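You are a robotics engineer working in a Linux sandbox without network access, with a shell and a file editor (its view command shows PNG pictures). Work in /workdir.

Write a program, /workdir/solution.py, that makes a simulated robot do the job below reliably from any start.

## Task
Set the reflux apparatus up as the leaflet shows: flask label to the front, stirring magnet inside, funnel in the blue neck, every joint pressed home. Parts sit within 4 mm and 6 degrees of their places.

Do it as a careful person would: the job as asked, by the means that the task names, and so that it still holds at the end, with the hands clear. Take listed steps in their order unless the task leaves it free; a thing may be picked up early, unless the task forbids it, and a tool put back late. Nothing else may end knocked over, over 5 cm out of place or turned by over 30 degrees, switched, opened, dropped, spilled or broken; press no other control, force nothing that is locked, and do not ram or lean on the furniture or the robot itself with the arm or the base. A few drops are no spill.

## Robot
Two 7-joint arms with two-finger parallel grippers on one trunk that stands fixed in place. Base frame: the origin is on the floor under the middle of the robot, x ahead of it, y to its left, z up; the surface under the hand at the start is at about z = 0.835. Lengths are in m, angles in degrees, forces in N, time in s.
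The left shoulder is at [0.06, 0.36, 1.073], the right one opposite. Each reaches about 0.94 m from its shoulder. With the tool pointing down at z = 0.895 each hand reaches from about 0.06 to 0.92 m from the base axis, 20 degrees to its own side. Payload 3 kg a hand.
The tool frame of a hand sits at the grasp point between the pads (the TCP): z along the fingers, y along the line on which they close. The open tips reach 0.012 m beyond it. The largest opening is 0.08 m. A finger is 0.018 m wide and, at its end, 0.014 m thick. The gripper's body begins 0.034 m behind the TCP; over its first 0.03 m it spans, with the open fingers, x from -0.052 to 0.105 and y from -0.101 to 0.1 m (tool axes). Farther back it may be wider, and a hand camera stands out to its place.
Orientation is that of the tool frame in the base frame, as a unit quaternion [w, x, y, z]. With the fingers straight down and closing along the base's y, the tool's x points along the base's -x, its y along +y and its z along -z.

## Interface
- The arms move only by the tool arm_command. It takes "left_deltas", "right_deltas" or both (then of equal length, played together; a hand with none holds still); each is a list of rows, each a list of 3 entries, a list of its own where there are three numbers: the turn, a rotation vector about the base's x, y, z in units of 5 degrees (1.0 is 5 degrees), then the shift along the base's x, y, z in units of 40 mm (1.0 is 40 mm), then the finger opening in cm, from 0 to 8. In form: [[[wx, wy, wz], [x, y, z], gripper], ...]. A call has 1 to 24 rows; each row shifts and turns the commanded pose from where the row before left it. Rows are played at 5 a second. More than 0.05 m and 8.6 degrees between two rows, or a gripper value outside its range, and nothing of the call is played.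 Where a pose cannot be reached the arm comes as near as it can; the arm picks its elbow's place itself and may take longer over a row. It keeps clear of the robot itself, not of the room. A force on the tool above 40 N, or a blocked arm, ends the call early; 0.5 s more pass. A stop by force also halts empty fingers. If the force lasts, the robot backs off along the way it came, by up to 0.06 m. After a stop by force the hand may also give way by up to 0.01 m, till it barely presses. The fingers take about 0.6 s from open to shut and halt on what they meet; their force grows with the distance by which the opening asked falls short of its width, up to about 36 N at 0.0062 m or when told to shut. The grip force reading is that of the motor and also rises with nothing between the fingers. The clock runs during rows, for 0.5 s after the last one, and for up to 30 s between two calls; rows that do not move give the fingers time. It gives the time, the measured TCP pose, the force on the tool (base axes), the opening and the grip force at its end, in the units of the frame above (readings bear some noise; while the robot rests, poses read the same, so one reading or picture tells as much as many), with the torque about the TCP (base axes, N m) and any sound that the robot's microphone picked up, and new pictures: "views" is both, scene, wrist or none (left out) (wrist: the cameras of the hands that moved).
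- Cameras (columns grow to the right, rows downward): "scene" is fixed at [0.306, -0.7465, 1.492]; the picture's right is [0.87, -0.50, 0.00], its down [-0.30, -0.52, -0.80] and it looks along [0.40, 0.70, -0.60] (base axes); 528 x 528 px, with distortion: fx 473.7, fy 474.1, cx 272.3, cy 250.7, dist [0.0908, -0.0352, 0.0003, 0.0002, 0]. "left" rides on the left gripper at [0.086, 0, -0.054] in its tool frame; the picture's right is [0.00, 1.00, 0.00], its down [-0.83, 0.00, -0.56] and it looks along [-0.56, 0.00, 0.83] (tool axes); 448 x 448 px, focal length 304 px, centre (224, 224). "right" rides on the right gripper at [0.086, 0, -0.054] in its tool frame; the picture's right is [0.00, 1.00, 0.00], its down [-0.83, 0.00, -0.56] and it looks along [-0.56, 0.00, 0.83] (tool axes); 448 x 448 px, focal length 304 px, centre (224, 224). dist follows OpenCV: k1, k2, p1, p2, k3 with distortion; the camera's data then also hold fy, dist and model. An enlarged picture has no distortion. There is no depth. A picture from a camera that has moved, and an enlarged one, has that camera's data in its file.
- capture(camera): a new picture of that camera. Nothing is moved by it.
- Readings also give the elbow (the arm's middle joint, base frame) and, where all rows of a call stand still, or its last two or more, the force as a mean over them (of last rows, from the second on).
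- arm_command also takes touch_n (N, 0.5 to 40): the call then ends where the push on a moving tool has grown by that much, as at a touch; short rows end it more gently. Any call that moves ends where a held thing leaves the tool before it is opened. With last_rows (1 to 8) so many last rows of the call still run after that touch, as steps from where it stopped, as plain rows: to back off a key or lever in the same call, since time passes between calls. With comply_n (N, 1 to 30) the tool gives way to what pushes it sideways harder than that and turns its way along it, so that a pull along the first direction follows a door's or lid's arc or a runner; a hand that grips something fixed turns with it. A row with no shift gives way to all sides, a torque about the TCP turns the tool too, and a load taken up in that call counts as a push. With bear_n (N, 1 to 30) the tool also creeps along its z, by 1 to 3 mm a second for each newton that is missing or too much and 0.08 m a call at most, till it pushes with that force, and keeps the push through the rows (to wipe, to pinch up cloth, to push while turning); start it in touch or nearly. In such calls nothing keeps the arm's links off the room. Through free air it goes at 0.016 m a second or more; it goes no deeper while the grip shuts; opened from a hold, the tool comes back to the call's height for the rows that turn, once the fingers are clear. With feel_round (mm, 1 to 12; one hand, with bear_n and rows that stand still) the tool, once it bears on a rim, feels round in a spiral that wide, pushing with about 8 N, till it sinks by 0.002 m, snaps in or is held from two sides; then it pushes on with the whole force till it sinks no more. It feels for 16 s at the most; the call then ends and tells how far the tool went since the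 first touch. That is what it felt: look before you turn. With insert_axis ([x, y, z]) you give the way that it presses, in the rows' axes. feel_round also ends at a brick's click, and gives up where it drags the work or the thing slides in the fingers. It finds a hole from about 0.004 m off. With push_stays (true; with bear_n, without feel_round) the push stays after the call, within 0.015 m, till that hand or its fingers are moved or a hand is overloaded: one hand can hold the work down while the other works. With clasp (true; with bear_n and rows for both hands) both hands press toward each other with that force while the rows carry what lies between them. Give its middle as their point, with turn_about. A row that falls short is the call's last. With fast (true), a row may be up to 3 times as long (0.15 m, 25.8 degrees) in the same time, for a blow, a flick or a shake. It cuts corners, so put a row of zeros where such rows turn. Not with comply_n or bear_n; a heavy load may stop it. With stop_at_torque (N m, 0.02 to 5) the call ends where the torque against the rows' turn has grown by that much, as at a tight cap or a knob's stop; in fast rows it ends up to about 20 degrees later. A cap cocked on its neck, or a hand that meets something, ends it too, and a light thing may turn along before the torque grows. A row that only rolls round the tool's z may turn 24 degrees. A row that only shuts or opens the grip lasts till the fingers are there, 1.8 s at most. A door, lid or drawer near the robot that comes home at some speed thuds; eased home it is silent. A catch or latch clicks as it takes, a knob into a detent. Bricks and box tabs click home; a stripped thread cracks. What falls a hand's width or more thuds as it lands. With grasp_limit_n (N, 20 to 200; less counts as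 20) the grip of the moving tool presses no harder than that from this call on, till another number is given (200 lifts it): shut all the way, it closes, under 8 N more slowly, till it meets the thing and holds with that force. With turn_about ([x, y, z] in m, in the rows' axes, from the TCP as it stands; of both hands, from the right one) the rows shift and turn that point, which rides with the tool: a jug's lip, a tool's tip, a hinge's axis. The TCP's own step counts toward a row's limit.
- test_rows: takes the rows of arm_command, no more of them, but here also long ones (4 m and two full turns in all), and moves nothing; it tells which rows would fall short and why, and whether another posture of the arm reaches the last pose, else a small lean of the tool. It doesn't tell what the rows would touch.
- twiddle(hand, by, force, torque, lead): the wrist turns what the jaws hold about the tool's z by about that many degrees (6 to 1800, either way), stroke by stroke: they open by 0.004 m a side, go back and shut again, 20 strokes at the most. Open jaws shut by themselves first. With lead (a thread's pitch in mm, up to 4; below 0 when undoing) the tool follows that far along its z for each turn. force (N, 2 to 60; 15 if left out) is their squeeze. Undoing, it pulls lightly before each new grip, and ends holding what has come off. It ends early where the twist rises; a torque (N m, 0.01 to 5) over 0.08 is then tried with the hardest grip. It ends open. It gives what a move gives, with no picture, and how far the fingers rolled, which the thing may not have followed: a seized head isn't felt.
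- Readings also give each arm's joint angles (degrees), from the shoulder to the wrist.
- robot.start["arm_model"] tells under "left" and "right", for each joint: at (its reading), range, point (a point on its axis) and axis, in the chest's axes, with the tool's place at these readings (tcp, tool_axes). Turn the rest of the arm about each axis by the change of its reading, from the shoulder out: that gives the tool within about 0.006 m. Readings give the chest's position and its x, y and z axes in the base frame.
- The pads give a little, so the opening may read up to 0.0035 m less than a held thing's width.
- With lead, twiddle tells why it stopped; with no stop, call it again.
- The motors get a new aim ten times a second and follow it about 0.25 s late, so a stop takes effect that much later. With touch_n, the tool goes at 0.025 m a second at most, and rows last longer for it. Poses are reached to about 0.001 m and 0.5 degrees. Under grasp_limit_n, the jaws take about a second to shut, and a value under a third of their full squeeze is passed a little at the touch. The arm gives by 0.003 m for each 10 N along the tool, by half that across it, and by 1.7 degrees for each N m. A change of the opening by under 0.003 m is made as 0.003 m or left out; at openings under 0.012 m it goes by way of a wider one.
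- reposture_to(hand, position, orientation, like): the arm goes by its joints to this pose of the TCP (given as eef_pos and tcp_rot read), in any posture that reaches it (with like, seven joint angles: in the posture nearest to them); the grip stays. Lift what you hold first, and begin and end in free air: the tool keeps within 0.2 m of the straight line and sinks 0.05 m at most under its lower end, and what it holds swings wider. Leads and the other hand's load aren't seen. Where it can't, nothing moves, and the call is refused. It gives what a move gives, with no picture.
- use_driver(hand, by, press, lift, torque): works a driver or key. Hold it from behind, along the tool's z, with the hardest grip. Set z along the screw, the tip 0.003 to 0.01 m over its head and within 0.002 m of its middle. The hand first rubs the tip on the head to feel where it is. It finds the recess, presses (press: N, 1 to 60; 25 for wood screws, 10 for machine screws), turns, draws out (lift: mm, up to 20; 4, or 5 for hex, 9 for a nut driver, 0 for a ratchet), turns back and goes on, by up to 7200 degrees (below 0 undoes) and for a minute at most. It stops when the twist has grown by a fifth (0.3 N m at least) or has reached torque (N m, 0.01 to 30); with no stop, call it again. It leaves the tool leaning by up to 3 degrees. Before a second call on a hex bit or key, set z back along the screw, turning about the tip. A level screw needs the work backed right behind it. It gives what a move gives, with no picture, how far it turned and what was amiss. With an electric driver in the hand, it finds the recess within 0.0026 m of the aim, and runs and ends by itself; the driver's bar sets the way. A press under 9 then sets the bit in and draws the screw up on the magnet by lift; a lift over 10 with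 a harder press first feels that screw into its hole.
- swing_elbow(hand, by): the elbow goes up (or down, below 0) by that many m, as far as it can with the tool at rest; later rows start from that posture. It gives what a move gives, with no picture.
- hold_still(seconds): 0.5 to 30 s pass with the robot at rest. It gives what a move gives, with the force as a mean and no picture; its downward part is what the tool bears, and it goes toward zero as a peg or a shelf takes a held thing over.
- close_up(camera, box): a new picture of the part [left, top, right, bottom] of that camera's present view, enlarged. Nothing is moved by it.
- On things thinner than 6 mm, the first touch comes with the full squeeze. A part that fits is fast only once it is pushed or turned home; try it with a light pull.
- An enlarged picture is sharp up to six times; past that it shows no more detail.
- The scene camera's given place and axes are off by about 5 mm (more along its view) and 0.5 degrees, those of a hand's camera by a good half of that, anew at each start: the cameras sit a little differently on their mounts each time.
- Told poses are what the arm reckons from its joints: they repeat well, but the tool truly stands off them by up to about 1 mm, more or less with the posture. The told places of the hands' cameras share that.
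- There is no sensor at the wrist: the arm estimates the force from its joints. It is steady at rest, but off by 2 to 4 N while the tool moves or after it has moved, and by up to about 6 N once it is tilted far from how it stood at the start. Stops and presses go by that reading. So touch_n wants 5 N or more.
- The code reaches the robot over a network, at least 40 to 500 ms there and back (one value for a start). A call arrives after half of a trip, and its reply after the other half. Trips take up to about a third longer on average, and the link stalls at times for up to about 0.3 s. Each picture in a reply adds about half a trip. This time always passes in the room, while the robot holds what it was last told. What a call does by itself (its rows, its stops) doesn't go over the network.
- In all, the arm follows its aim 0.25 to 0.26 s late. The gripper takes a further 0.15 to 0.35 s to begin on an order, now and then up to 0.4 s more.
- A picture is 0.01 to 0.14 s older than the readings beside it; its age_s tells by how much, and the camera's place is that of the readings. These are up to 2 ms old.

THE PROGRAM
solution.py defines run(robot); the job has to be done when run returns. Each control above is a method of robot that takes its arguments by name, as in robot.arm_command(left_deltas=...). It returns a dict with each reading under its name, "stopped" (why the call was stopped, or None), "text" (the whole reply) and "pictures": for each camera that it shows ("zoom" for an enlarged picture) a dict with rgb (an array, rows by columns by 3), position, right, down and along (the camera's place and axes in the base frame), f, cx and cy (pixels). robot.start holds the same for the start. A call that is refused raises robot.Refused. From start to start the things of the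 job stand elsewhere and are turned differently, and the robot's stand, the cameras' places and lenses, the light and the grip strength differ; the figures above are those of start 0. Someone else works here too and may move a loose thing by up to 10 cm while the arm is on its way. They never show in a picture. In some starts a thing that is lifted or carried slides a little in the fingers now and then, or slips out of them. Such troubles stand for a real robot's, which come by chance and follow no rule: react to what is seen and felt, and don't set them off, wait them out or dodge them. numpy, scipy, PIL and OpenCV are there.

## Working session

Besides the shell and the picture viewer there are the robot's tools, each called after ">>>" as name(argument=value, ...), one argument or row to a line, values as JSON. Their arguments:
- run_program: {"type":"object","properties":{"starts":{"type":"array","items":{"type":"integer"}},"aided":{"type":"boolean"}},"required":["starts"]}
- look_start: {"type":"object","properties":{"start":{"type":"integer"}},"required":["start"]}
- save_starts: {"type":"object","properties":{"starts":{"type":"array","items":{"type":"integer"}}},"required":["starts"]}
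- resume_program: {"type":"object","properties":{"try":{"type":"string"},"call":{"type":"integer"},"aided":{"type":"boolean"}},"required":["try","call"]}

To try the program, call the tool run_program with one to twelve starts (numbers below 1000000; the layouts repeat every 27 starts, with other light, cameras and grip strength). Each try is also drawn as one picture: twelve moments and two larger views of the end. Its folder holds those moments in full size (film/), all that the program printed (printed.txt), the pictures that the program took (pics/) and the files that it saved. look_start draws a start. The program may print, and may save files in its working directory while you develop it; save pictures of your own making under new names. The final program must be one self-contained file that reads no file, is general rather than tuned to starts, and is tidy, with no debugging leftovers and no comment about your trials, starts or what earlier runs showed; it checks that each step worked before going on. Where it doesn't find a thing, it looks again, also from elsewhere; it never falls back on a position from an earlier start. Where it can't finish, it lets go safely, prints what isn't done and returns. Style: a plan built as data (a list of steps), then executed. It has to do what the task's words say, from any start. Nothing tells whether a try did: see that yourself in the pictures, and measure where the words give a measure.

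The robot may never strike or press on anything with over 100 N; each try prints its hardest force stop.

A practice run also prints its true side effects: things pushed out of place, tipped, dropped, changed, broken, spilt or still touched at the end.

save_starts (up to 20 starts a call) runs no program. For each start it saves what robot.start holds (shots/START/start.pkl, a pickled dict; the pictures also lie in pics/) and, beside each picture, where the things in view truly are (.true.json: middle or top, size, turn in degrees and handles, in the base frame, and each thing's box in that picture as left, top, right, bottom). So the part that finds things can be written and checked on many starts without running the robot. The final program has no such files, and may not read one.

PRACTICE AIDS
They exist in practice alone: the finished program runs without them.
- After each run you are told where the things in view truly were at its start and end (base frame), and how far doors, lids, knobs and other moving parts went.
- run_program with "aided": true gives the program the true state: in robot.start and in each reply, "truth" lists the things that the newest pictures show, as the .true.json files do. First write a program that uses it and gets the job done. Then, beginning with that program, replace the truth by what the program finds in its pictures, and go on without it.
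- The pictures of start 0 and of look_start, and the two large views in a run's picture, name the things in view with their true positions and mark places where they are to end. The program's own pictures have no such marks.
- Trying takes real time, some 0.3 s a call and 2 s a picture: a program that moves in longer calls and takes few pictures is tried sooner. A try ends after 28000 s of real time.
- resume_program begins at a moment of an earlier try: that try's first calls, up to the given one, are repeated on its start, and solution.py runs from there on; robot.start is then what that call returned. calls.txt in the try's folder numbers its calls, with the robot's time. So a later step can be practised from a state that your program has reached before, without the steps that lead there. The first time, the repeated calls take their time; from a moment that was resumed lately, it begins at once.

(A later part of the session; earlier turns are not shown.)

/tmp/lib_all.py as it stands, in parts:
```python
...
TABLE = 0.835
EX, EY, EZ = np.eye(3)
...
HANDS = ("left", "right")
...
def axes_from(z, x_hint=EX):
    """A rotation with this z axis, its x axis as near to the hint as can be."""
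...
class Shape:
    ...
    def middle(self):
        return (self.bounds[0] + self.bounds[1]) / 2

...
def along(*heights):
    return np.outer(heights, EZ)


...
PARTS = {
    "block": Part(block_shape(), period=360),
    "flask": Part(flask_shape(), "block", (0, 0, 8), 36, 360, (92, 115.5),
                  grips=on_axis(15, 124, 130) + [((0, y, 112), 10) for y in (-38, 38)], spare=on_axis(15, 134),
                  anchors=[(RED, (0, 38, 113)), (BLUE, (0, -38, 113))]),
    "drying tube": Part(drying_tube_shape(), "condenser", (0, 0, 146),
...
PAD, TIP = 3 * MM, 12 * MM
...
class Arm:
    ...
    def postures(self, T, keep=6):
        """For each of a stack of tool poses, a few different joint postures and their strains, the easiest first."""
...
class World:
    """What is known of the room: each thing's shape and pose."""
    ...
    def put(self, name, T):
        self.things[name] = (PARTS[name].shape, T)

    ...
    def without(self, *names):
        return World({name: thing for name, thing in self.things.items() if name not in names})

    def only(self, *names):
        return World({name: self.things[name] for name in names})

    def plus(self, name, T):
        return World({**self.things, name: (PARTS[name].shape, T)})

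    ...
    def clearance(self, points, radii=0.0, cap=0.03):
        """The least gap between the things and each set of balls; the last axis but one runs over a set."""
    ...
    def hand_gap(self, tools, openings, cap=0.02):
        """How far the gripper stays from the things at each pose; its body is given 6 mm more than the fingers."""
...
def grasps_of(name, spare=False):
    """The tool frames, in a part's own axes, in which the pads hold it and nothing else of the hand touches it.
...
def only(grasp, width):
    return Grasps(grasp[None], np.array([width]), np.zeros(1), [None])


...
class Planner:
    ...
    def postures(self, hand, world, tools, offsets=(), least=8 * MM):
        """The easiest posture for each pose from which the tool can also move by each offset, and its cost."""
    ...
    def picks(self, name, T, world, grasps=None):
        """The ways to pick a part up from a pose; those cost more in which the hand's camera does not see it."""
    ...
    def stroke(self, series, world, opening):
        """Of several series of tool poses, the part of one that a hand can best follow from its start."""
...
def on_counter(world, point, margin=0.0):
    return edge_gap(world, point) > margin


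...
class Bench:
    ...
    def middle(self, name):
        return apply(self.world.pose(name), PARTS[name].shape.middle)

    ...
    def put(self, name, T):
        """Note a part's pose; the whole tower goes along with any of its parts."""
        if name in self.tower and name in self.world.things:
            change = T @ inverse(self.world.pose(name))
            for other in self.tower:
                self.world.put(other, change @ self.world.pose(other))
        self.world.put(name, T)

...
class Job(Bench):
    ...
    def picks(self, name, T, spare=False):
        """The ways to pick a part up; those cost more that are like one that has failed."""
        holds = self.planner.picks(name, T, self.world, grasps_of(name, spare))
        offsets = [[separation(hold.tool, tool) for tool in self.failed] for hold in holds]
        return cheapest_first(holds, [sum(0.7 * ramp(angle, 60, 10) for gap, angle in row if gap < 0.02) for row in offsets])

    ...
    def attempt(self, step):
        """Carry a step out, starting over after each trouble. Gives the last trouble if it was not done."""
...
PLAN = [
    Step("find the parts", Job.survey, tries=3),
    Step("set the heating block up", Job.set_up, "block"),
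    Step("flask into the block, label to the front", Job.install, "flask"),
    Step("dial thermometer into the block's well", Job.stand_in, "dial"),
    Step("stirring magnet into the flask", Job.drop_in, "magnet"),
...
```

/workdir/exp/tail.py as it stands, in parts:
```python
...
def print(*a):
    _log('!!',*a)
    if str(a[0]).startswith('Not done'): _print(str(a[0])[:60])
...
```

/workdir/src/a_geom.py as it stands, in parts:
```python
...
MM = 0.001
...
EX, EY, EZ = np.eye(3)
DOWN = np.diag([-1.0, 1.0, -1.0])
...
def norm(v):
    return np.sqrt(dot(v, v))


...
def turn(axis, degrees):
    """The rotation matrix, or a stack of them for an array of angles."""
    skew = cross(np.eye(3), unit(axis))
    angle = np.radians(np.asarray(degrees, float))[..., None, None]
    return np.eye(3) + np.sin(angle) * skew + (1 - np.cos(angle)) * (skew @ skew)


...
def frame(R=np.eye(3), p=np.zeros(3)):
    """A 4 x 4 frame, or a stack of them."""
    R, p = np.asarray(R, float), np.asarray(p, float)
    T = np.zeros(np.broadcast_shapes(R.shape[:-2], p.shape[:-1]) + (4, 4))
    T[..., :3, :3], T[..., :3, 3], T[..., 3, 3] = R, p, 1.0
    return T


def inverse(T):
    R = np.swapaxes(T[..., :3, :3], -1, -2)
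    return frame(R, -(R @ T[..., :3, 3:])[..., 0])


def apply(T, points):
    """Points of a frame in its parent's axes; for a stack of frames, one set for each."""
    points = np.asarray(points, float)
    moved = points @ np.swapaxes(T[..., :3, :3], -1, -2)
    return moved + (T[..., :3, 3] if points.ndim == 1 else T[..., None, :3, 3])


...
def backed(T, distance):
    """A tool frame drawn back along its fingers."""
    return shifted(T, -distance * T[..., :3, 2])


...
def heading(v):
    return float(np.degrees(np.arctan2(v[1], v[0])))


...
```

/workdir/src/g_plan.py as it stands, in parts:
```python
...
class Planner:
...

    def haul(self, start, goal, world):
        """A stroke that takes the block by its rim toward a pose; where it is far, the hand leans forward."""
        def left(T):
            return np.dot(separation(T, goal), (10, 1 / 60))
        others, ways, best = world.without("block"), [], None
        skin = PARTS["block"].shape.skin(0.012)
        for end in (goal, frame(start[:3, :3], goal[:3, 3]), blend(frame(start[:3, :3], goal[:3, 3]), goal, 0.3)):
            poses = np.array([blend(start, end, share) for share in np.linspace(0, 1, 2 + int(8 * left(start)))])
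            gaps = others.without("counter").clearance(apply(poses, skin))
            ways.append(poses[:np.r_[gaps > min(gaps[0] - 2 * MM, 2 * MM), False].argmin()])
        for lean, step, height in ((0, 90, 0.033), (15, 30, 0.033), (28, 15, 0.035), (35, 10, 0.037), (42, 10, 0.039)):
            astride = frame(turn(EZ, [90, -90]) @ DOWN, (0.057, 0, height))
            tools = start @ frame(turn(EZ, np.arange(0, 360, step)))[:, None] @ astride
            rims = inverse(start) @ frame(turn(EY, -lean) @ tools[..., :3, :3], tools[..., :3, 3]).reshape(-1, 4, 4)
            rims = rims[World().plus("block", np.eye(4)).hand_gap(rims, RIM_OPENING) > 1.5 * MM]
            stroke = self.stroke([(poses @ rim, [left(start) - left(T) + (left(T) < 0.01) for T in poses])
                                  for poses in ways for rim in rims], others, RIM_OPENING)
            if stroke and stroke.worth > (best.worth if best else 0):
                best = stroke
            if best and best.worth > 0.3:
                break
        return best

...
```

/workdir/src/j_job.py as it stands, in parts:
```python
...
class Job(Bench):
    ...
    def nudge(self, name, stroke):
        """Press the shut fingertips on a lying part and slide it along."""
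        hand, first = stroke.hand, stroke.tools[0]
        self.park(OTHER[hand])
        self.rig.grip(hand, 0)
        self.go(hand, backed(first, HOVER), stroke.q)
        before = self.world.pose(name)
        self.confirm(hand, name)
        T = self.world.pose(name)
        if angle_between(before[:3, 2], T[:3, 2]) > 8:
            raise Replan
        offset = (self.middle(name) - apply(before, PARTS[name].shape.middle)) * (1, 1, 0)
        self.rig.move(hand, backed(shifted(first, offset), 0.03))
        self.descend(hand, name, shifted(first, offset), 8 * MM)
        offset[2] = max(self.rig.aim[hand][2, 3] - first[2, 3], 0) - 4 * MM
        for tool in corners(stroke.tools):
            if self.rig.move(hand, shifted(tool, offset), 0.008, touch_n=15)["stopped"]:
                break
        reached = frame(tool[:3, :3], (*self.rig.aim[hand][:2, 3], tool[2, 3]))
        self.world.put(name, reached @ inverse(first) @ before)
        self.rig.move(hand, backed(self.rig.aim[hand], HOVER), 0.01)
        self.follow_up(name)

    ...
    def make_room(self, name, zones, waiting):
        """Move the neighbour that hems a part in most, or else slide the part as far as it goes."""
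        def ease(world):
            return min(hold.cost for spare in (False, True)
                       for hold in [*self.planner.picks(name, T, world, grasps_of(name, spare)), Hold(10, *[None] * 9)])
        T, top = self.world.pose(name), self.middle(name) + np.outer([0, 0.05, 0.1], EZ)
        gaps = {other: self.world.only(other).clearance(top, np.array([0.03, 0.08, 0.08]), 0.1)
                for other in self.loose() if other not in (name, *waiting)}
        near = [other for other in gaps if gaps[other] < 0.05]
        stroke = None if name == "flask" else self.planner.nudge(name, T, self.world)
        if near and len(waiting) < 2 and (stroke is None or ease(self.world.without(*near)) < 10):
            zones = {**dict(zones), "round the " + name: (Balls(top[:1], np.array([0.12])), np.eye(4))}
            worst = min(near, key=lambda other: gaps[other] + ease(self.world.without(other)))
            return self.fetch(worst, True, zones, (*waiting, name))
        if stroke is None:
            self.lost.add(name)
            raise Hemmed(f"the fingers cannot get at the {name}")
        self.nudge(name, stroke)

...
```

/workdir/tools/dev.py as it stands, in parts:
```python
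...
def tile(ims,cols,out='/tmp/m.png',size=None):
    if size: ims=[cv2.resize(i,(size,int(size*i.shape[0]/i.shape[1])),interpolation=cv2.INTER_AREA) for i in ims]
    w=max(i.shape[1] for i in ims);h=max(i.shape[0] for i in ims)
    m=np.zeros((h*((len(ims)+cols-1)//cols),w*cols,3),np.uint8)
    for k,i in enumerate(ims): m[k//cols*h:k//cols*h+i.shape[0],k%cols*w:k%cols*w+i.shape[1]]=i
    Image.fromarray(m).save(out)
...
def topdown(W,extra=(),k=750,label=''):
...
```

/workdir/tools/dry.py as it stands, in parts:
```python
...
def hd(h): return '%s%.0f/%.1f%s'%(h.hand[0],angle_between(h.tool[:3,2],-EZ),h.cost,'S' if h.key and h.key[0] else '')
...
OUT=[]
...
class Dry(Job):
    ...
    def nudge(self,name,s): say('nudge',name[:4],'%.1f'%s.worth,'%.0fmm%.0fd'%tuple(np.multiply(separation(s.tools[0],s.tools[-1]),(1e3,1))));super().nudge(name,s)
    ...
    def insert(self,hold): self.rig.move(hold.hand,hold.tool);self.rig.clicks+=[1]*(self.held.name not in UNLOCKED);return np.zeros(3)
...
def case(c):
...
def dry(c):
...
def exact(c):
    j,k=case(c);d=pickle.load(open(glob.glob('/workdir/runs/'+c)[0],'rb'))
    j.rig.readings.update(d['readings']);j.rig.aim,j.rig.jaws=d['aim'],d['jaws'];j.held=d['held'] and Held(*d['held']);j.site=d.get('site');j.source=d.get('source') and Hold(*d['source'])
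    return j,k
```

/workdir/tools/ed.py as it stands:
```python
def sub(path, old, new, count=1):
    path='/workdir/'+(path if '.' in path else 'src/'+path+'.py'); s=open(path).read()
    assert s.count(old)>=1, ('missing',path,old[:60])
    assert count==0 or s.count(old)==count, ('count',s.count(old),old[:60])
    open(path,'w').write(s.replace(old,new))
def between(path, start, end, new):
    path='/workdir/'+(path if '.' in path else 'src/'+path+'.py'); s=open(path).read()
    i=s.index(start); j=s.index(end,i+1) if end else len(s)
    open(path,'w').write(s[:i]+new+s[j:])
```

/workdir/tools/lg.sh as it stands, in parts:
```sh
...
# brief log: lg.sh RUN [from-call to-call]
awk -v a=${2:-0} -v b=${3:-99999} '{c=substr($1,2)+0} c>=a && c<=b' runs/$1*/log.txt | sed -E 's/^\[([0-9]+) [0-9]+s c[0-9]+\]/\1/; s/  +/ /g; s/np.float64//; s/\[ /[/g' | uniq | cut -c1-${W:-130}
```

```bash
cd /workdir && python3 - <<'E'
import sys; sys.path.insert(0,'tools')
from ed import *
sub('g_plan','''    def haul(self, start, goal, world):''','''    def swivel(self, T, world):
        """A stroke of the shut fingertips against the lying flask's necks that turns it toward where it can be taken."""
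        others, skin = world.without("flask"), PARTS["flask"].shape.skin(0.008)
        bulb, necks = apply(T, along(43.5, 114) * MM)
        centre = frame(turn(EZ, heading(T[:3, 2])), (*bulb[:2], necks[2] + 5 * MM))
        for angle, sense in itertools.product(range(30, 211, 30), (1, -1)):
            turns = centre @ frame(turn(EZ, sense * np.arange(0, angle + 1, 10)))
            poses = turns @ inverse(centre) @ T
            if (others.without("counter").clearance(apply(poses[1:], skin)).min() < -2 * MM
                    or not self.picks("flask", poses[-1], world, grasps_of("flask", True))):
                continue
            series = []
            for spin in range(0, 360, 45):
                places = [(norm((necks - bulb)[:2]), -sense * aside, 0) for aside in np.arange(0.03, 0.085, 0.003)]
                tips = frame(turn(EZ, spin) @ DOWN, places)
                clear = np.min([World().plus("flask", T).hand_gap(backed(centre @ tips, back), 0) for back in (0, 0.02, 0.04)], 0)
                series += [(turns[:7] @ tip, np.arange(7) / 3) for tip in tips[clear > 3 * MM][:1]]
            if stroke := self.stroke(series, others, 0):
                return stroke
        return None

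    def haul(self, start, goal, world):''')
sub('j_job','''        stroke = None if name == "flask" else self.planner.nudge(name, T, self.world)
''','''        stroke = self.planner.swivel(T, self.world) if name == "flask" else self.planner.nudge(name, T, self.world)
''')
sub('j_job','''        """Press the shut fingertips on a lying part and slide it along."""''','''        """Set the shut fingertips on or beside a lying part and slide it along."""''')
E
sed -n '/^def frame/,/^def inverse/p;/^def backed/,/^$/p' src/a_geom.py;  OMP_NUM_THREADS=1 python3 -W ignore tools/dry.py -f 038_start61/sub_491.pkl 038_start61/sub_517.pkl 038_start61/sub_542.pkl | cut -c1-300
```

```text
def frame(R=np.eye(3), p=np.zeros(3)):
    """A 4 x 4 frame, or a stack of them."""
    R, p = np.asarray(R, float), np.asarray(p, float)
    T = np.zeros(np.broadcast_shapes(R.shape[:-2], p.shape[:-1]) + (4, 4))
    T[..., :3, :3], T[..., :3, 3], T[..., 3, 3] = R, p, 1.0
    return T


def inverse(T):
def backed(T, distance):
    """A tool frame drawn back along its fingers."""
    return shifted(T, -distance * T[..., :3, 2])

038_start61/sub_491.pkl FAIL at flask 19s | take ther l89/0.5 put !Hemmed the fingers cannot get at the flask !Hemmed the fingers cannot get at the flask !Hemmed the fingers cannot get at the flask
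038_start61/sub_517.pkl FAIL at flask 14s | take ther l89/0.5 put !Hemmed the fingers cannot get at the flask !Hemmed the fingers cannot get at the flask !Hemmed the fingers cannot get at the flask
038_start61/sub_542.pkl FAIL at flask 13s | take ther l74/0.5 put !Hemmed the fingers cannot get at the flask !Hemmed the fingers cannot get at the flask !Hemmed the fingers cannot get at the flask
```

```bash
cd /workdir && cat > /tmp/fl.py <<'E'
import sys; sys.argv=['x']
exec(open('/workdir/tools/dry.py').read())
j,k=exact('038_start61/sub_491.pkl');W=j.world.without('dial');T=W.pose('flask');P=j.planner
others, skin = W.without("flask"), PARTS["flask"].shape.skin(0.008)
bulb, necks = apply(T, along(43.5, 114) * MM)
centre = frame(turn(EZ, heading(T[:3, 2])), (*bulb[:2], necks[2] + 5 * MM))
for a in range(-180,181,30):
    pose=centre@frame(turn(EZ,a))@inverse(centre)@T
    print(a,round(heading(pose[:3,2])),{n:round(float(others.only(n).clearance(apply(pose,skin)))*1e3) for n in others.things if others.only(n).clearance(apply(pose,skin))<.005},[hd(h) for h in P.picks('flask',pose,W,grasps_of('flask',True))][:3],[hd(h) for h in P.picks('flask',pose,W.only('counter','racks'),grasps_of('flask',True))][:3],[hd(h) for h in P.picks('flask',pose,W.only('counter'),grasps_of('flask',True))][:3])
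tile([topdown(j.world)],1)
E
OMP_NUM_THREADS=1 python3 -W ignore /tmp/fl.py | sed 's/np.float64//g; s/np.True_/T/g; s/np.False_/F/g'
```

```text
-180 136 {'counter': -1, 'racks': 2} [] [] ['l46/0.4S', 'l26/0.5S', 'l27/0.8S']
-150 166 {'counter': -1} [] [] ['l46/0.4S', 'l26/0.5S', 'l27/0.8S']
-120 -164 {'counter': -1} [] ['r46/0.4S', 'l46/0.4S', 'r26/0.5S'] ['r46/0.4S', 'l46/0.4S', 'r26/0.5S']
-90 -134 {'counter': -1} [] ['l46/0.4S', 'r46/0.4S', 'r26/0.5S'] ['l46/0.4S', 'r46/0.4S', 'r26/0.5S']
-60 -104 {'counter': -1} [] ['r46/0.4S', 'l26/0.6S', 'r26/0.7S'] ['r46/0.4S', 'l26/0.6S', 'r26/0.7S']
-30 -74 {'counter': -1} [] [] []
0 -44 {'counter': -1} [] [] []
30 -14 {'counter': -1} [] [] []
60 16 {'counter': -1} [] [] []
90 46 {'counter': -1} [] [] []
120 76 {'counter': -1, 'racks': 0} [] [] ['l26/0.5S']
150 106 {'counter': -1, 'racks': -1} [] [] ['l46/0.4S', 'l26/0.5S', 'l27/0.8S']
180 136 {'counter': -1, 'racks': 2} [] [] ['l46/0.4S', 'l26/0.5S', 'l27/0.8S']
```

View /tmp/m.png

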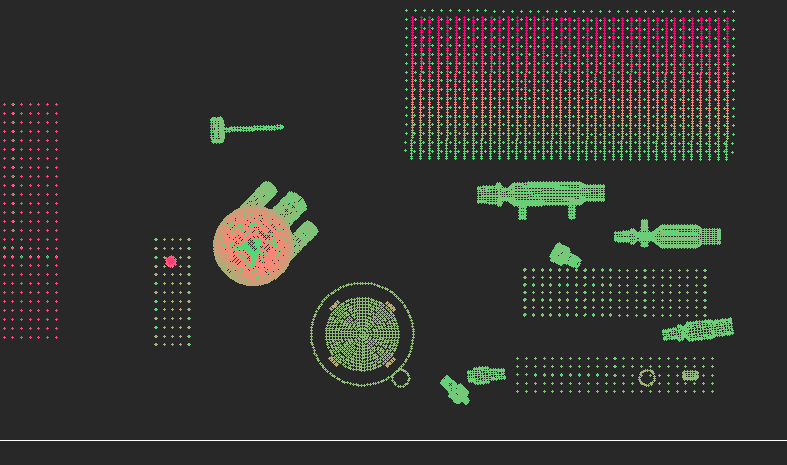

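```bash
cd /workdir && cat > /tmp/fl.py <<'E'
import sys; sys.argv=['x']
exec(open('/workdir/tools/dry.py').read())
j,k=exact('038_start61/sub_491.pkl');W=j.world;T=W.pose('flask')
for z in (134,135,136,137,138,139):
  for pitch in (100,105,110,115,120):
    row=[]
    for depth in (0,3.5):
        best=(-99,)
        for roll in (0,180):
          for flip in (0,180):
            g=frame(turn(EZ,roll),(0,0,z*MM))@backed(frame(turn(EY,pitch)@DOWN@turn(EZ,flip)),PAD+depth*MM)
            t=T@g
            if t[2,2]>-0.4: continue
            a=World().plus('flask',T).hand_gap(t[None],.033,.01)[0];a2=World().plus('flask',T).hand_gap(t[None],.038,.01)[0];b=W.only('counter').hand_gap(t[None],.05,.01)[0]
            best=max(best,(round(min(a,a2,b)*1e3,1),round(a*1e3,1),round(a2*1e3,1),round(b*1e3,1),flip,''.join(h[0] for h in HANDS if np.isfinite(j.planner.arms[h].postures(t[None],1)[1]).any())))
        row.append(best)
    print(z,pitch,row)
E
OMP_NUM_THREADS=1 python3 -W ignore /tmp/fl.py | sed 's/np.float64//g'; grep -n "BETWEEN_PADS" src/*.py
```

```text
134 100 [((-6.3), (-6.3), (-6.3), (2.7), 180, ''), ((-4.2), (-4.2), (-4.2), (6.0), 0, '')]
134 105 [((-14.3), (-14.3), (-14.3), (3.0), 180, ''), ((-11.0), (-11.0), (-11.0), (6.4), 180, '')]
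134 110 [((-21.8), (-21.8), (-21.8), (3.4), 0, ''), ((-18.7), (-18.7), (-18.7), (6.9), 180, '')]
134 115 [((-28.9), (-28.9), (-28.9), (3.9), 0, ''), ((-26.3), (-26.3), (-26.3), (7.4), 0, '')]
134 120 [((-35.3), (-35.3), (-35.3), (3.5), 0, ''), ((-33.0), (-33.0), (-33.0), (7.0), 0, '')]
135 100 [((-6.2), (-6.2), (-6.2), (2.2), 180, ''), ((-3.6), (-3.6), (-3.6), (5.6), 0, '')]
135 105 [((-13.9), (-13.9), (-13.9), (2.6), 0, ''), ((-10.9), (-10.9), (-10.9), (6.0), 180, '')]
135 110 [((-21.2), (-21.2), (-21.2), (3.0), 0, ''), ((-18.7), (-18.7), (-18.7), (6.4), 0, '')]
135 115 [((-28.3), (-28.3), (-28.3), (3.4), 0, ''), ((-25.9), (-25.9), (-25.9), (6.9), 0, '')]
135 120 [((-34.9), (-34.9), (-34.9), (3.1), 0, ''), ((-32.7), (-32.7), (-32.7), (6.6), 0, '')]
136 100 [((-5.7), (-5.7), (-5.7), (1.8), 0, ''), ((-3.1), (-3.1), (-3.1), (5.2), 0, '')]
136 105 [((-13.3), (-13.3), (-13.3), (2.1), 0, ''), ((-10.6), (-10.6), (-10.6), (5.6), 0, '')]
136 110 [((-20.6), (-20.6), (-20.6), (2.5), 0, ''), ((-18.1), (-18.1), (-18.1), (6.0), 0, '')]
136 115 [((-27.7), (-27.7), (-27.7), (3.0), 0, ''), ((-25.6), (-25.6), (-25.6), (6.5), 0, '')]
136 120 [((-34.6), (-34.6), (-34.6), (2.7), 0, ''), ((-32.3), (-32.3), (-32.3), (6.2), 0, '')]
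137 100 [((-4.8), (-4.8), (-4.8), (1.4), 0, ''), ((-2.9), (-2.9), (-2.9), (4.7), 0, '')]
137 105 [((-12.7), (-12.7), (-12.7), (1.7), 0, ''), ((-9.9), (-9.9), (-9.9), (5.1), 0, '')]
137 110 [((-20.0), (-20.0), (-20.0), (2.1), 0, ''), ((-17.5), (-17.5), (-17.5), (5.6), 0, '')]
137 115 [((-27.1), (-27.1), (-27.1), (2.6), 0, ''), ((-24.9), (-24.9), (-24.9), (6.1), 0, '')]
137 120 [((-34.0), (-34.0), (-34.0), (2.2), 0, ''), ((-31.9), (-31.9), (-31.9), (5.7), 0, '')]
138 100 [((-3.8), (-3.8), (-3.8), (0.9), 0, ''), ((-2.3), (-2.3), (-2.3), (4.3), 0, '')]
138 105 [((-12.1), (-12.1), (-12.1), (1.2), 0, ''), ((-9.3), (-9.3), (-9.3), (4.7), 0, '')]
138 110 [((-19.4), (-19.4), (-19.4), (1.7), 0, ''), ((-16.9), (-16.9), (-16.9), (5.1), 0, '')]
138 115 [((-26.5), (-26.5), (-26.5), (2.1), 0, ''), ((-24.3), (-24.3), (-24.3), (5.6), 0, '')]
138 120 [((-33.4), (-33.4), (-33.4), (1.8), 0, ''), ((-31.6), (-31.6), (-31.6), (5.3), 0, '')]
139 100 [((-2.9), (-2.9), (-2.9), (0.5), 0, ''), ((-1.6), (-1.6), (-1.6), (3.9), 0, '')]
139 105 [((-11.3), (-11.3), (-11.3), (0.8), 0, ''), ((-8.7), (-8.7), (-8.7), (4.3), 0, '')]
139 110 [((-18.7), (-18.7), (-18.7), (1.2), 0, ''), ((-16.3), (-16.3), (-16.3), (4.7), 0, '')]
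139 115 [((-25.9), (-25.9), (-25.9), (1.7), 0, ''), ((-23.7), (-23.7), (-23.7), (5.2), 0, '')]
139 120 [((-32.8), (-32.8), (-32.8), (1.4), 0, ''), ((-30.9), (-30.9), (-30.9), (4.9), 0, '')]
src/b_parts.py:199:BETWEEN_PADS = np.array([(x, 0, z) for x in (-8, -4, 0, 4, 8) for z in (-5, -1, 3, 7, 11)]) * MM
src/i_bench.py:226:            return fit if part.shape.distance(apply(inverse(fit.pose) @ tool, BETWEEN_PADS)).min() < 2 * MM else Fit(start)
```

```bash
cd /workdir && sed -n 197,207p src/b_parts.py; sed -n 1,27p src/f_world.py
```

```text
MOUNT = frame(axes_from([-0.5626, 0, 0.8267], EY), [0.086, 0, -0.054])
PAD, TIP = 3 * MM, 12 * MM
BETWEEN_PADS = np.array([(x, 0, z) for x in (-8, -4, 0, 4, 8) for z in (-5, -1, 3, 7, 11)]) * MM
PALM = [((-21, -101, -50), (21, 101, -34)), ((-26, -101, -70), (26, 101, -50)), ((-32, -101, -104), (32, 101, -70)),
        ((-52, -18, -84), (-20, 18, -47)), ((28, -8, -108), (72, 8, -76)), ((-26, -92, -155), (26, 92, -112))]
CAMERA_BOX = ((73, -14, -86), (113, 14, -49))
FINGER = [((-8.7, 0, -6), (8.7, 14.4, 11)), ((-6, 0, 11), (6, 14, 12)), ((-10, 0, -34), (10, 14.4, -6)),
          ((-10.5, 14.4, -34), (10.5, 26.5, -21))]
FINGER_LINES = [((8.5, 9.45, -4), (8.5, 9.45, 8), EX, -EY, BLACK, GREY),
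                ((-7.5, 8.04, -5.65), (7.5, 8.04, -5.65), (0.5, 0, -1), EZ, BLACK, GREY),
                ((8.5, 14.25, -4), (8.5, 14.25, 8), EX, -EY, GREY, NOTHING),


# ---------------------------------------------------------------- the world and collisions

def clusters(points, count):
    """Points in groups of equal size, each led by its most central one, and the groups' radii."""
    groups = [points]
    while len(groups) < count:
        groups = [half for group in groups
                  for half in np.array_split(group[np.argsort(group[:, np.ptp(group, axis=0).argmax()])], 2)]
    groups = [group[np.argsort(norm(group - group.mean(0)))] for group in groups]
    groups = np.array([np.resize(group, (len(groups[0]), 3)) for group in groups])
    return groups, norm(groups - groups[:, :1]).max(1)


def hand_clusters():
    """Points on the shut fingers and on the rest of the gripper: groups, radii, margins and how they open."""
    finger, whole = hand_shape(2, False).skin(0.007), hand_shape(0).skin(0.014)
    finger, reach = clusters(finger[finger[:, 1] > 0] - EY * MM, 8)
    body, radii = clusters(whole[whole[:, 2] < -33.5 * MM], 32)
    size = max(finger.shape[1], body.shape[1])
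    groups = np.array([np.resize(group, (size, 3)) for group in [*finger, *(finger * (1, -1, 1)), *body]])
    return groups, np.r_[reach, reach, radii], np.repeat([0, 0, 6 * MM], [8, 8, 32]), np.repeat([0.5, -0.5, 0], [8, 8, 32])


HAND_POINTS, HAND_RADII, HAND_MARGINS, HAND_SPREAD = hand_clusters()
```

```bash
cd /workdir && cat > /tmp/fl.py <<'E'
import sys; A=sys.argv[1:]; sys.argv=['x','-f']
exec(open('/workdir/tools/dry.py').read())
P=PARTS['flask']
def lay(x,y,h):
    R=axes_from(turn(EZ,h)@turn(EY,115.5)@EZ,EZ);return frame(R,np.array([x,y,TABLE+.052])-R[:,2]*.0435)
def go(tag,j):
    del OUT[:];t=time.time();tr=j.attempt(PLAN[1]._replace(tries=2)) or j.attempt(PLAN[2]._replace(tries=2))
    print(tag,'FAIL' if tr else 'ok','%.0fs'%(time.time()-t),' '.join(OUT)[:170],flush=True)
if A[0]=='0':
    j,k=exact('038_start61/sub_201.pkl');j.world.put('flask',lay(.807,.17,-48));j.world=j.world.without('dial');go('61',j)
for s in range(int(A[0]),16,2):
    j,k=case('r%d'%s);rng=np.random.default_rng(s);c=j.middle('flask')
    for _ in range(200):
        h=rng.uniform(-180,180);T=lay(*(c[:2]+rng.uniform(-.1,.1,2)),h)
        if j.world.without('flask','counter').clearance(apply(T,P.shape.skin(.005)))>0 and on_counter(j.world,T[:3,3],.05): break
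    j.world.put('flask',T);go('r%d %s h%.0f'%(s,T[:2,3].round(2),h),j)
E
for k in 0 1; do OMP_NUM_THREADS=1 python3 -W ignore /tmp/fl.py $k & done; wait
```

```text
61 FAIL 28s !Hemmed the fingers cannot get at the flask take funn r6/0.8 put dragr0 106mm0d !Hemmed the fingers cannot get at the flask !Hemmed the fingers cannot get at the flask
r1 [0.72 0.02] h162 ok 49s take flas r46/0.4S put take dial l47/0.3 put nudge stop 2.0 10mm60d take stop r2/0.4 put dragl0 71mm28d take flas l0/0.1 >l0/0.0
r0 [ 0.55 -0.04] h49 ok 39s take flas r30/1.0 put nudge stop 2.0 29mm30d take stop l2/0.5 put dragr0 70mm103d take flas l43/0.3 >l60/0.1
r3 [0.73 0.24] h-149 ok 47s !Hemmed the fingers cannot get at the stopper take dryi l8/0.6S put dragr0 114mm24d take flas l39/0.9 >l90/0.0
r5 [0.64 0.08] h-77 ok 18s take flas l39/1.2 put dragr0 82mm42d take flas r30/0.2 >r30/0.0
r7 [0.85 0.06] h45 FAIL 54s take adap l0/1.1S put take stop r17/0.5 put take cond r15/0.2 put dragl0 84mm134d take ther l90/0.5 put !Hemmed the fingers cannot get at the flask !Hemmed the fingers ca
r2 [0.72 0.26] h-86 ok 130s nudge funn 2.0 10mm45d take funn r0/0.3 put !Hemmed the fingers cannot get at the stopper nudge dryi 1.7 30mm15d take dryi l21/0.7 put take flas r39/0.9 put nudge bung 1.
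r9 [ 0.66 -0.01] h133 ok 45s nudge stop 2.0 30mm15d take stop r2/0.7 put take cond r15/0.4 put nudge dryi 2.0 18mm45d take dryi r0/0.8 put dragr0 46mm150d take flas r39/1.0 >r90/0.0
r4 [ 0.79 -0.02] h-151 FAIL 37s take dial r45/1.1S put !Hemmed the fingers cannot get at the flask take dial r47/0.2 put dragl28 10mm2d !Trouble the block cannot be moved !Hemmed the fingers cannot get 
r11 [0.67 0.24] h-134 ok 38s take flas l30/1.0 put take stop l15/1.2 put take dryi r0/0.6 put dragr0 12mm154d take flas l0/0.1 >l0/0.0
r13 [ 0.87 -0.05] h131 ok 18s take dial r17/0.2 put dragr0 178mm144d dragr0 25mm17d take flas l30/1.0 put take flas r0/0.1 >r0/0.0
r6 [0.67 0.07] h14 FAIL 45s take ther l90/0.5 put !Hemmed the fingers cannot get at the flask take dial r15/0.3S put take cond r0/0.2 put dragl0 89mm48d !Hemmed the fingers cannot get at the flask !
r15 [ 0.77 -0.04] h-164 ok 29s take flas l30/1.0 put take dial l20/1.0 put nudge bung 2.0 20mm0d take bung r13/0.3 put dragr0 134mm127d take flas l0/0.1 >l0/0.0
r8 [0.74 0.21] h-62 ok 30s take dial l13/0.3 put take flas l30/1.1 put nudge dryi 1.9 91mm15d take dryi r0/0.7 put dragl0 41mm39d take flas r54/0.2 >r45/0.0
r10 [ 0.79 -0.03] h-126 ok 21s take flas r30/1.0 put take cond r15/0.6 put dragr0 125mm131d take flas r30/0.2 >r30/0.0
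r12 [0.66 0.12] h129 ok 31s take funn r0/0.2 put take cond l20/1.1S put nudge dryi 1.9 108mm0d take dryi l0/0.5 put take bung l28/0.5 put dragl0 91mm129d take flas r39/1.0 >r90/0.0
r14 [ 0.72 -0.01] h130 ok 23s take flas l30/1.0 put dragl0 78mm17d take flas l0/0.1 >l0/0.0
```

```bash
cd /workdir && cat > /tmp/fl2.py <<'E'
import sys; sys.argv=['x','-f']
exec(open('/workdir/tools/dry.py').read())
P=PARTS['flask']
def lay(x,y,h):
    R=axes_from(turn(EZ,h)@turn(EY,115.5)@EZ,EZ);return frame(R,np.array([x,y,TABLE+.052])-R[:,2]*.0435)
ims=[]
for s in (6,7,4,-1):
    if s<0: j,k=exact('038_start61/sub_201.pkl');T=lay(.807,.17,-48);j.world=j.world.without('dial')
    else:
      j,k=case('r%d'%s);rng=np.random.default_rng(s);c=j.middle('flask')
      for _ in range(200):
        h=rng.uniform(-180,180);T=lay(*(c[:2]+rng.uniform(-.1,.1,2)),h)
        if j.world.without('flask','counter').clearance(apply(T,P.shape.skin(.005)))>0 and on_counter(j.world,T[:3,3],.05): break
    j.world.put('flask',T);W=j.world;ims.append(topdown(W,k=550))
    others, skin = W.without("flask"), PARTS["flask"].shape.skin(0.008)
    bulb, necks = apply(T, along(43.5, 114) * MM)
    centre = frame(turn(EZ, heading(T[:3, 2])), (*bulb[:2], necks[2] + 5 * MM));out=[]
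    for a in range(-180,181,30):
        pose=centre@frame(turn(EZ,a))@inverse(centre)@T
        out.append('%d:%s%s%s'%(a,'x'*int(others.without('counter').clearance(apply(pose,skin))<-.002),'N'*bool(j.planner.picks('flask',pose,W)),'S'*bool(j.planner.picks('flask',pose,W,grasps_of('flask',True)))))
    print(s,' '.join(out))
    for sense in (1,-1):
        for spin in range(0,360,45):
            places = [(norm((necks - bulb)[:2]), -sense * aside, 0) for aside in np.arange(0.03, 0.1, 0.003)]
            tips = frame(turn(EZ, spin) @ DOWN, places)
            clear = np.min([World().plus("flask", T).hand_gap(backed(centre @ tips, back), 0) for back in (0, 0.02, 0.04)], 0)
            k=np.flatnonzero(clear>3*MM)
            if len(k): print('   ',sense,spin,round(places[k[0]][1],3),round(others.hand_gap((centre@tips)[k[:1]],0)[0]*1e3),end=';')
        print()
tile(ims,2)
E
OMP_NUM_THREADS=1 python3 -W ignore /tmp/fl2.py | sed 's/  */ /g'
```

```text
6 -180:NS -150:N -120:N -90:N -60: -30:N 0: 30: 60: 90:N 120:N 150:NS 180:NS
 1 90 -0.084 8; 1 135 -0.093 6;
 -1 225 0.093 -17; -1 270 0.084 -10;
7 -180: -150:S -120:N -90: -60: -30: 0: 30: 60: 90: 120:N 150: 180:
 1 90 -0.084 15; 1 135 -0.093 15;
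 -1 225 0.093 -12; -1 270 0.084 -7;
4 -180: -150: -120: -90:N -60:N -30:S 0: 30:xN 60:x 90:x 120:x 150: 180:
 1 90 -0.084 5; 1 135 -0.093 5;
 -1 225 0.093 -10; -1 270 0.084 -9;
-1 -180:N -150: -120:S -90: -60:N -30:N 0: 30: 60: 90: 120: 150: 180:N
 1 90 -0.084 12; 1 135 -0.093 14;
 -1 225 0.093 14; -1 270 0.084 14;
```

View /tmp/m.png

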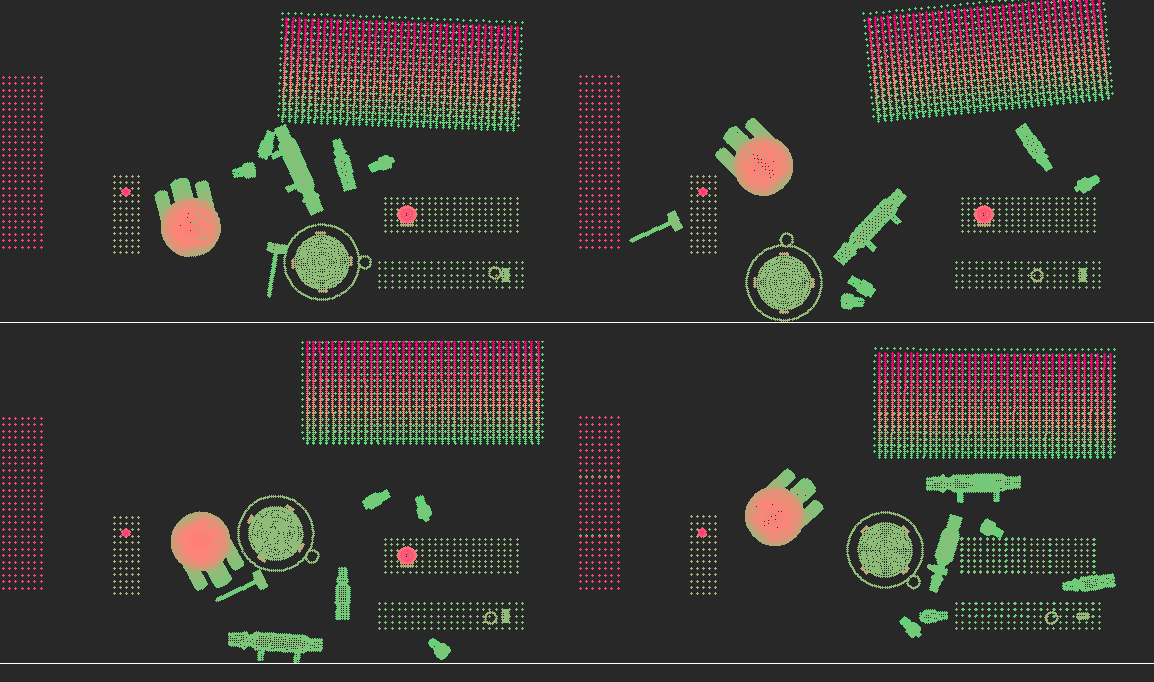

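```bash
cd /workdir && ls && wc -l src/*.py && grep -n "def swivel" -A70 src/g_plan.py
```

```text
exp
pics
runs
shots
solution.py
src
src_bak_0300
src_bak_0500
src_bak_0640
src_bak_0725
src_bak_0900
src_bak_1000
src_bak_1130
src_bak_B
start0
tools
   298 src/a_geom.py
   224 src/b_parts.py
   272 src/c_fit.py
   466 src/d_find.py
   122 src/e_arm.py
   112 src/f_world.py
   492 src/g_plan.py
   176 src/h_rig.py
   299 src/i_bench.py
   596 src/j_job.py
  3057 total
298:    def swivel(self, T, world):
299-        """A stroke of the shut fingertips against the lying flask's necks that turns it toward where it can be taken."""
300-        others, skin = world.without("flask"), PARTS["flask"].shape.skin(0.008)
301-        bulb, necks = apply(T, along(43.5, 114) * MM)
302-        centre = frame(turn(EZ, heading(T[:3, 2])), (*bulb[:2], necks[2] + 5 * MM))
303-        for angle, sense in itertools.product(range(30, 211, 30), (1, -1)):
304-            turns = centre @ frame(turn(EZ, sense * np.arange(0, angle + 1, 10)))
305-            poses = turns @ inverse(centre) @ T
306-            if (others.without("counter").clearance(apply(poses[1:], skin)).min() < -2 * MM
307-                    or not self.picks("flask", poses[-1], world, grasps_of("flask", True))):
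308-                continue
309-            series = []
310-            for spin in range(0, 360, 45):
311-                places = [(norm((necks - bulb)[:2]), -sense * aside, 0) for aside in np.arange(0.03, 0.085, 0.003)]
312-                tips = frame(turn(EZ, spin) @ DOWN, places)
313-                clear = np.min([World().plus("flask", T).hand_gap(backed(centre @ tips, back), 0) for back in (0, 0.02, 0.04)], 0)
314-                series += [(turns[:7] @ tip, np.arange(7) / 3) for tip in tips[clear > 3 * MM][:1]]
315-            if stroke := self.stroke(series, others, 0):
316-                return stroke
317-        return None
318-
319-    def haul(self, start, goal, world):
320-        """A stroke that takes the block by its rim toward a pose; where it is far, the hand leans forward."""
321-        def left(T):
322-            return np.dot(separation(T, goal), (10, 1 / 60))
323-        others, ways, best = world.without("block"), [], None
324-        skin = PARTS["block"].shape.skin(0.012)
325-        for end in (goal, frame(start[:3, :3], goal[:3, 3]), blend(frame(start[:3, :3], goal[:3, 3]), goal, 0.3)):
326-            poses = np.array([blend(start, end, share) for share in np.linspace(0, 1, 2 + int(8 * left(start)))])
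327-            gaps = others.without("counter").clearance(apply(poses, skin))
328-            ways.append(poses[:np.r_[gaps > min(gaps[0] - 2 * MM, 2 * MM), False].argmin()])
329-        for lean, step, height in ((0, 90, 0.033), (15, 30, 0.033), (28, 15, 0.035), (35, 10, 0.037), (42, 10, 0.039)):
330-            astride = frame(turn(EZ, [90, -90]) @ DOWN, (0.057, 0, height))
331-            tools = start @ frame(turn(EZ, np.arange(0, 360, step)))[:, None] @ astride
332-            rims = inverse(start) @ frame(turn(EY, -lean) @ tools[..., :3, :3], tools[..., :3, 3]).reshape(-1, 4, 4)
333-            rims = rims[World().plus("block", np.eye(4)).hand_gap(rims, RIM_OPENING) > 1.5 * MM]
334-            stroke = self.stroke([(poses @ rim, [left(start) - left(T) + (left(T) < 0.01) for T in poses])
335-                                  for poses in ways for rim in rims], others, RIM_OPENING)
336-            if stroke and stroke.worth > (best.worth if best else 0):
337-                best = stroke
338-            if best and best.worth > 0.3:
339-                break
340-        return best
341-
342-    def spots(self, name, T, world, hands):
343-        """Poses in which to put a part down on the counter with room around it, the handiest first."""
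344-        part, room = PARTS[name], world.pose("racks")[:3, 3]
345-        turns = (turn(EZ, np.arange(0, 360, 30))[:, None] @ resting_turns(name, T)).reshape(-1, 3, 3)
346-        skin = part.shape.skin(0.008)
347-        heights = room[2] - (turns @ part.shape.skin(0.003).T)[:, 2].min(1)
348-        places = room[:2] + grid(-0.04, 0.33, -0.17, 0.7, 0.025)
349-        reach = np.min([norm(places - self.arms[hand].shoulder[:2]) for hand in hands], 0)
350-        others = world.without(name, "counter")
351-        free = others.clearance(np.c_[places, np.full(len(places), TABLE + 0.012)][:, None], cap=0.05) > 0.025
352-        places, reach = places[free & (reach < 0.87)], reach[free & (reach < 0.87)]
353-        origins = np.c_[-(turns @ (part.shape.middle * EZ))[:, :2], heights]
354-        poses = frame(turns, np.c_[places, np.zeros(len(places))][:, None] + origins).reshape(-1, 4, 4)
355-        points = apply(poses, skin[::1 + len(skin) // 120])
356-        gap = others.clearance(points, cap=0.06)
357-        inside = edge_gap(world, points).min(1)
358-        middles = apply(poses, part.shape.middle)
359-        cost = (ramp(gap, 0.06, 0.012) + ramp(inside, 0.06, 0.02) + 1.5 * ramp(reach, 0.68, 0.87).repeat(len(turns))
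360-                + 0.1 * self.rng.random(len(poses)))
361-        uses, picked = collections.Counter(), []
362-        for k in np.argsort(cost):
363-            if gap[k] > 0.012 and inside[k] > 0.02 and uses[k % len(turns)] < 6 and all(
364-                    norm(middles[k] - middles[j]) > 0.06 for j in picked if (j - k) % len(turns) == 0):
365-                uses[k % len(turns)] += 1
366-                picked.append(k)
367-        return [(poses[k], cost[k]) for k in picked]
368-
```

```bash
cd /workdir && cat /tmp/fl.py; cat /tmp/fl2.py; cat tools/ed.py
```

```text
import sys; A=sys.argv[1:]; sys.argv=['x','-f']
exec(open('/workdir/tools/dry.py').read())
P=PARTS['flask']
def lay(x,y,h):
    R=axes_from(turn(EZ,h)@turn(EY,115.5)@EZ,EZ);return frame(R,np.array([x,y,TABLE+.052])-R[:,2]*.0435)
def go(tag,j):
    del OUT[:];t=time.time();tr=j.attempt(PLAN[1]._replace(tries=2)) or j.attempt(PLAN[2]._replace(tries=2))
    print(tag,'FAIL' if tr else 'ok','%.0fs'%(time.time()-t),' '.join(OUT)[:170],flush=True)
if A[0]=='0':
    j,k=exact('038_start61/sub_201.pkl');j.world.put('flask',lay(.807,.17,-48));j.world=j.world.without('dial');go('61',j)
for s in range(int(A[0]),16,2):
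    j,k=case('r%d'%s);rng=np.random.default_rng(s);c=j.middle('flask')
    for _ in range(200):
        h=rng.uniform(-180,180);T=lay(*(c[:2]+rng.uniform(-.1,.1,2)),h)
        if j.world.without('flask','counter').clearance(apply(T,P.shape.skin(.005)))>0 and on_counter(j.world,T[:3,3],.05): break
    j.world.put('flask',T);go('r%d %s h%.0f'%(s,T[:2,3].round(2),h),j)
import sys; sys.argv=['x','-f']
exec(open('/workdir/tools/dry.py').read())
P=PARTS['flask']
def lay(x,y,h):
    R=axes_from(turn(EZ,h)@turn(EY,115.5)@EZ,EZ);return frame(R,np.array([x,y,TABLE+.052])-R[:,2]*.0435)
ims=[]
for s in (6,7,4,-1):
    if s<0: j,k=exact('038_start61/sub_201.pkl');T=lay(.807,.17,-48);j.world=j.world.without('dial')
    else:
      j,k=case('r%d'%s);rng=np.random.default_rng(s);c=j.middle('flask')
      for _ in range(200):
        h=rng.uniform(-180,180);T=lay(*(c[:2]+rng.uniform(-.1,.1,2)),h)
        if j.world.without('flask','counter').clearance(apply(T,P.shape.skin(.005)))>0 and on_counter(j.world,T[:3,3],.05): break
    j.world.put('flask',T);W=j.world;ims.append(topdown(W,k=550))
    others, skin = W.without("flask"), PARTS["flask"].shape.skin(0.008)
    bulb, necks = apply(T, along(43.5, 114) * MM)
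    centre = frame(turn(EZ, heading(T[:3, 2])), (*bulb[:2], necks[2] + 5 * MM));out=[]
    for a in range(-180,181,30):
        pose=centre@frame(turn(EZ,a))@inverse(centre)@T
        out.append('%d:%s%s%s'%(a,'x'*int(others.without('counter').clearance(apply(pose,skin))<-.002),'N'*bool(j.planner.picks('flask',pose,W)),'S'*bool(j.planner.picks('flask',pose,W,grasps_of('flask',True)))))
    print(s,' '.join(out))
    for sense in (1,-1):
        for spin in range(0,360,45):
            places = [(norm((necks - bulb)[:2]), -sense * aside, 0) for aside in np.arange(0.03, 0.1, 0.003)]
            tips = frame(turn(EZ, spin) @ DOWN, places)
            clear = np.min([World().plus("flask", T).hand_gap(backed(centre @ tips, back), 0) for back in (0, 0.02, 0.04)], 0)
            k=np.flatnonzero(clear>3*MM)
            if len(k): print('   ',sense,spin,round(places[k[0]][1],3),round(others.hand_gap((centre@tips)[k[:1]],0)[0]*1e3),end=';')
        print()
tile(ims,2)
def sub(path, old, new, count=1):
    path='/workdir/'+(path if '.' in path else 'src/'+path+'.py'); s=open(path).read()
    assert s.count(old)>=1, ('missing',path,old[:60])
    assert count==0 or s.count(old)==count, ('count',s.count(old),old[:60])
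    open(path,'w').write(s.replace(old,new))
def between(path, start, end, new):
    path='/workdir/'+(path if '.' in path else 'src/'+path+'.py'); s=open(path).read()
    i=s.index(start); j=s.index(end,i+1) if end else len(s)
    open(path,'w').write(s[:i]+new+s[j:])
```

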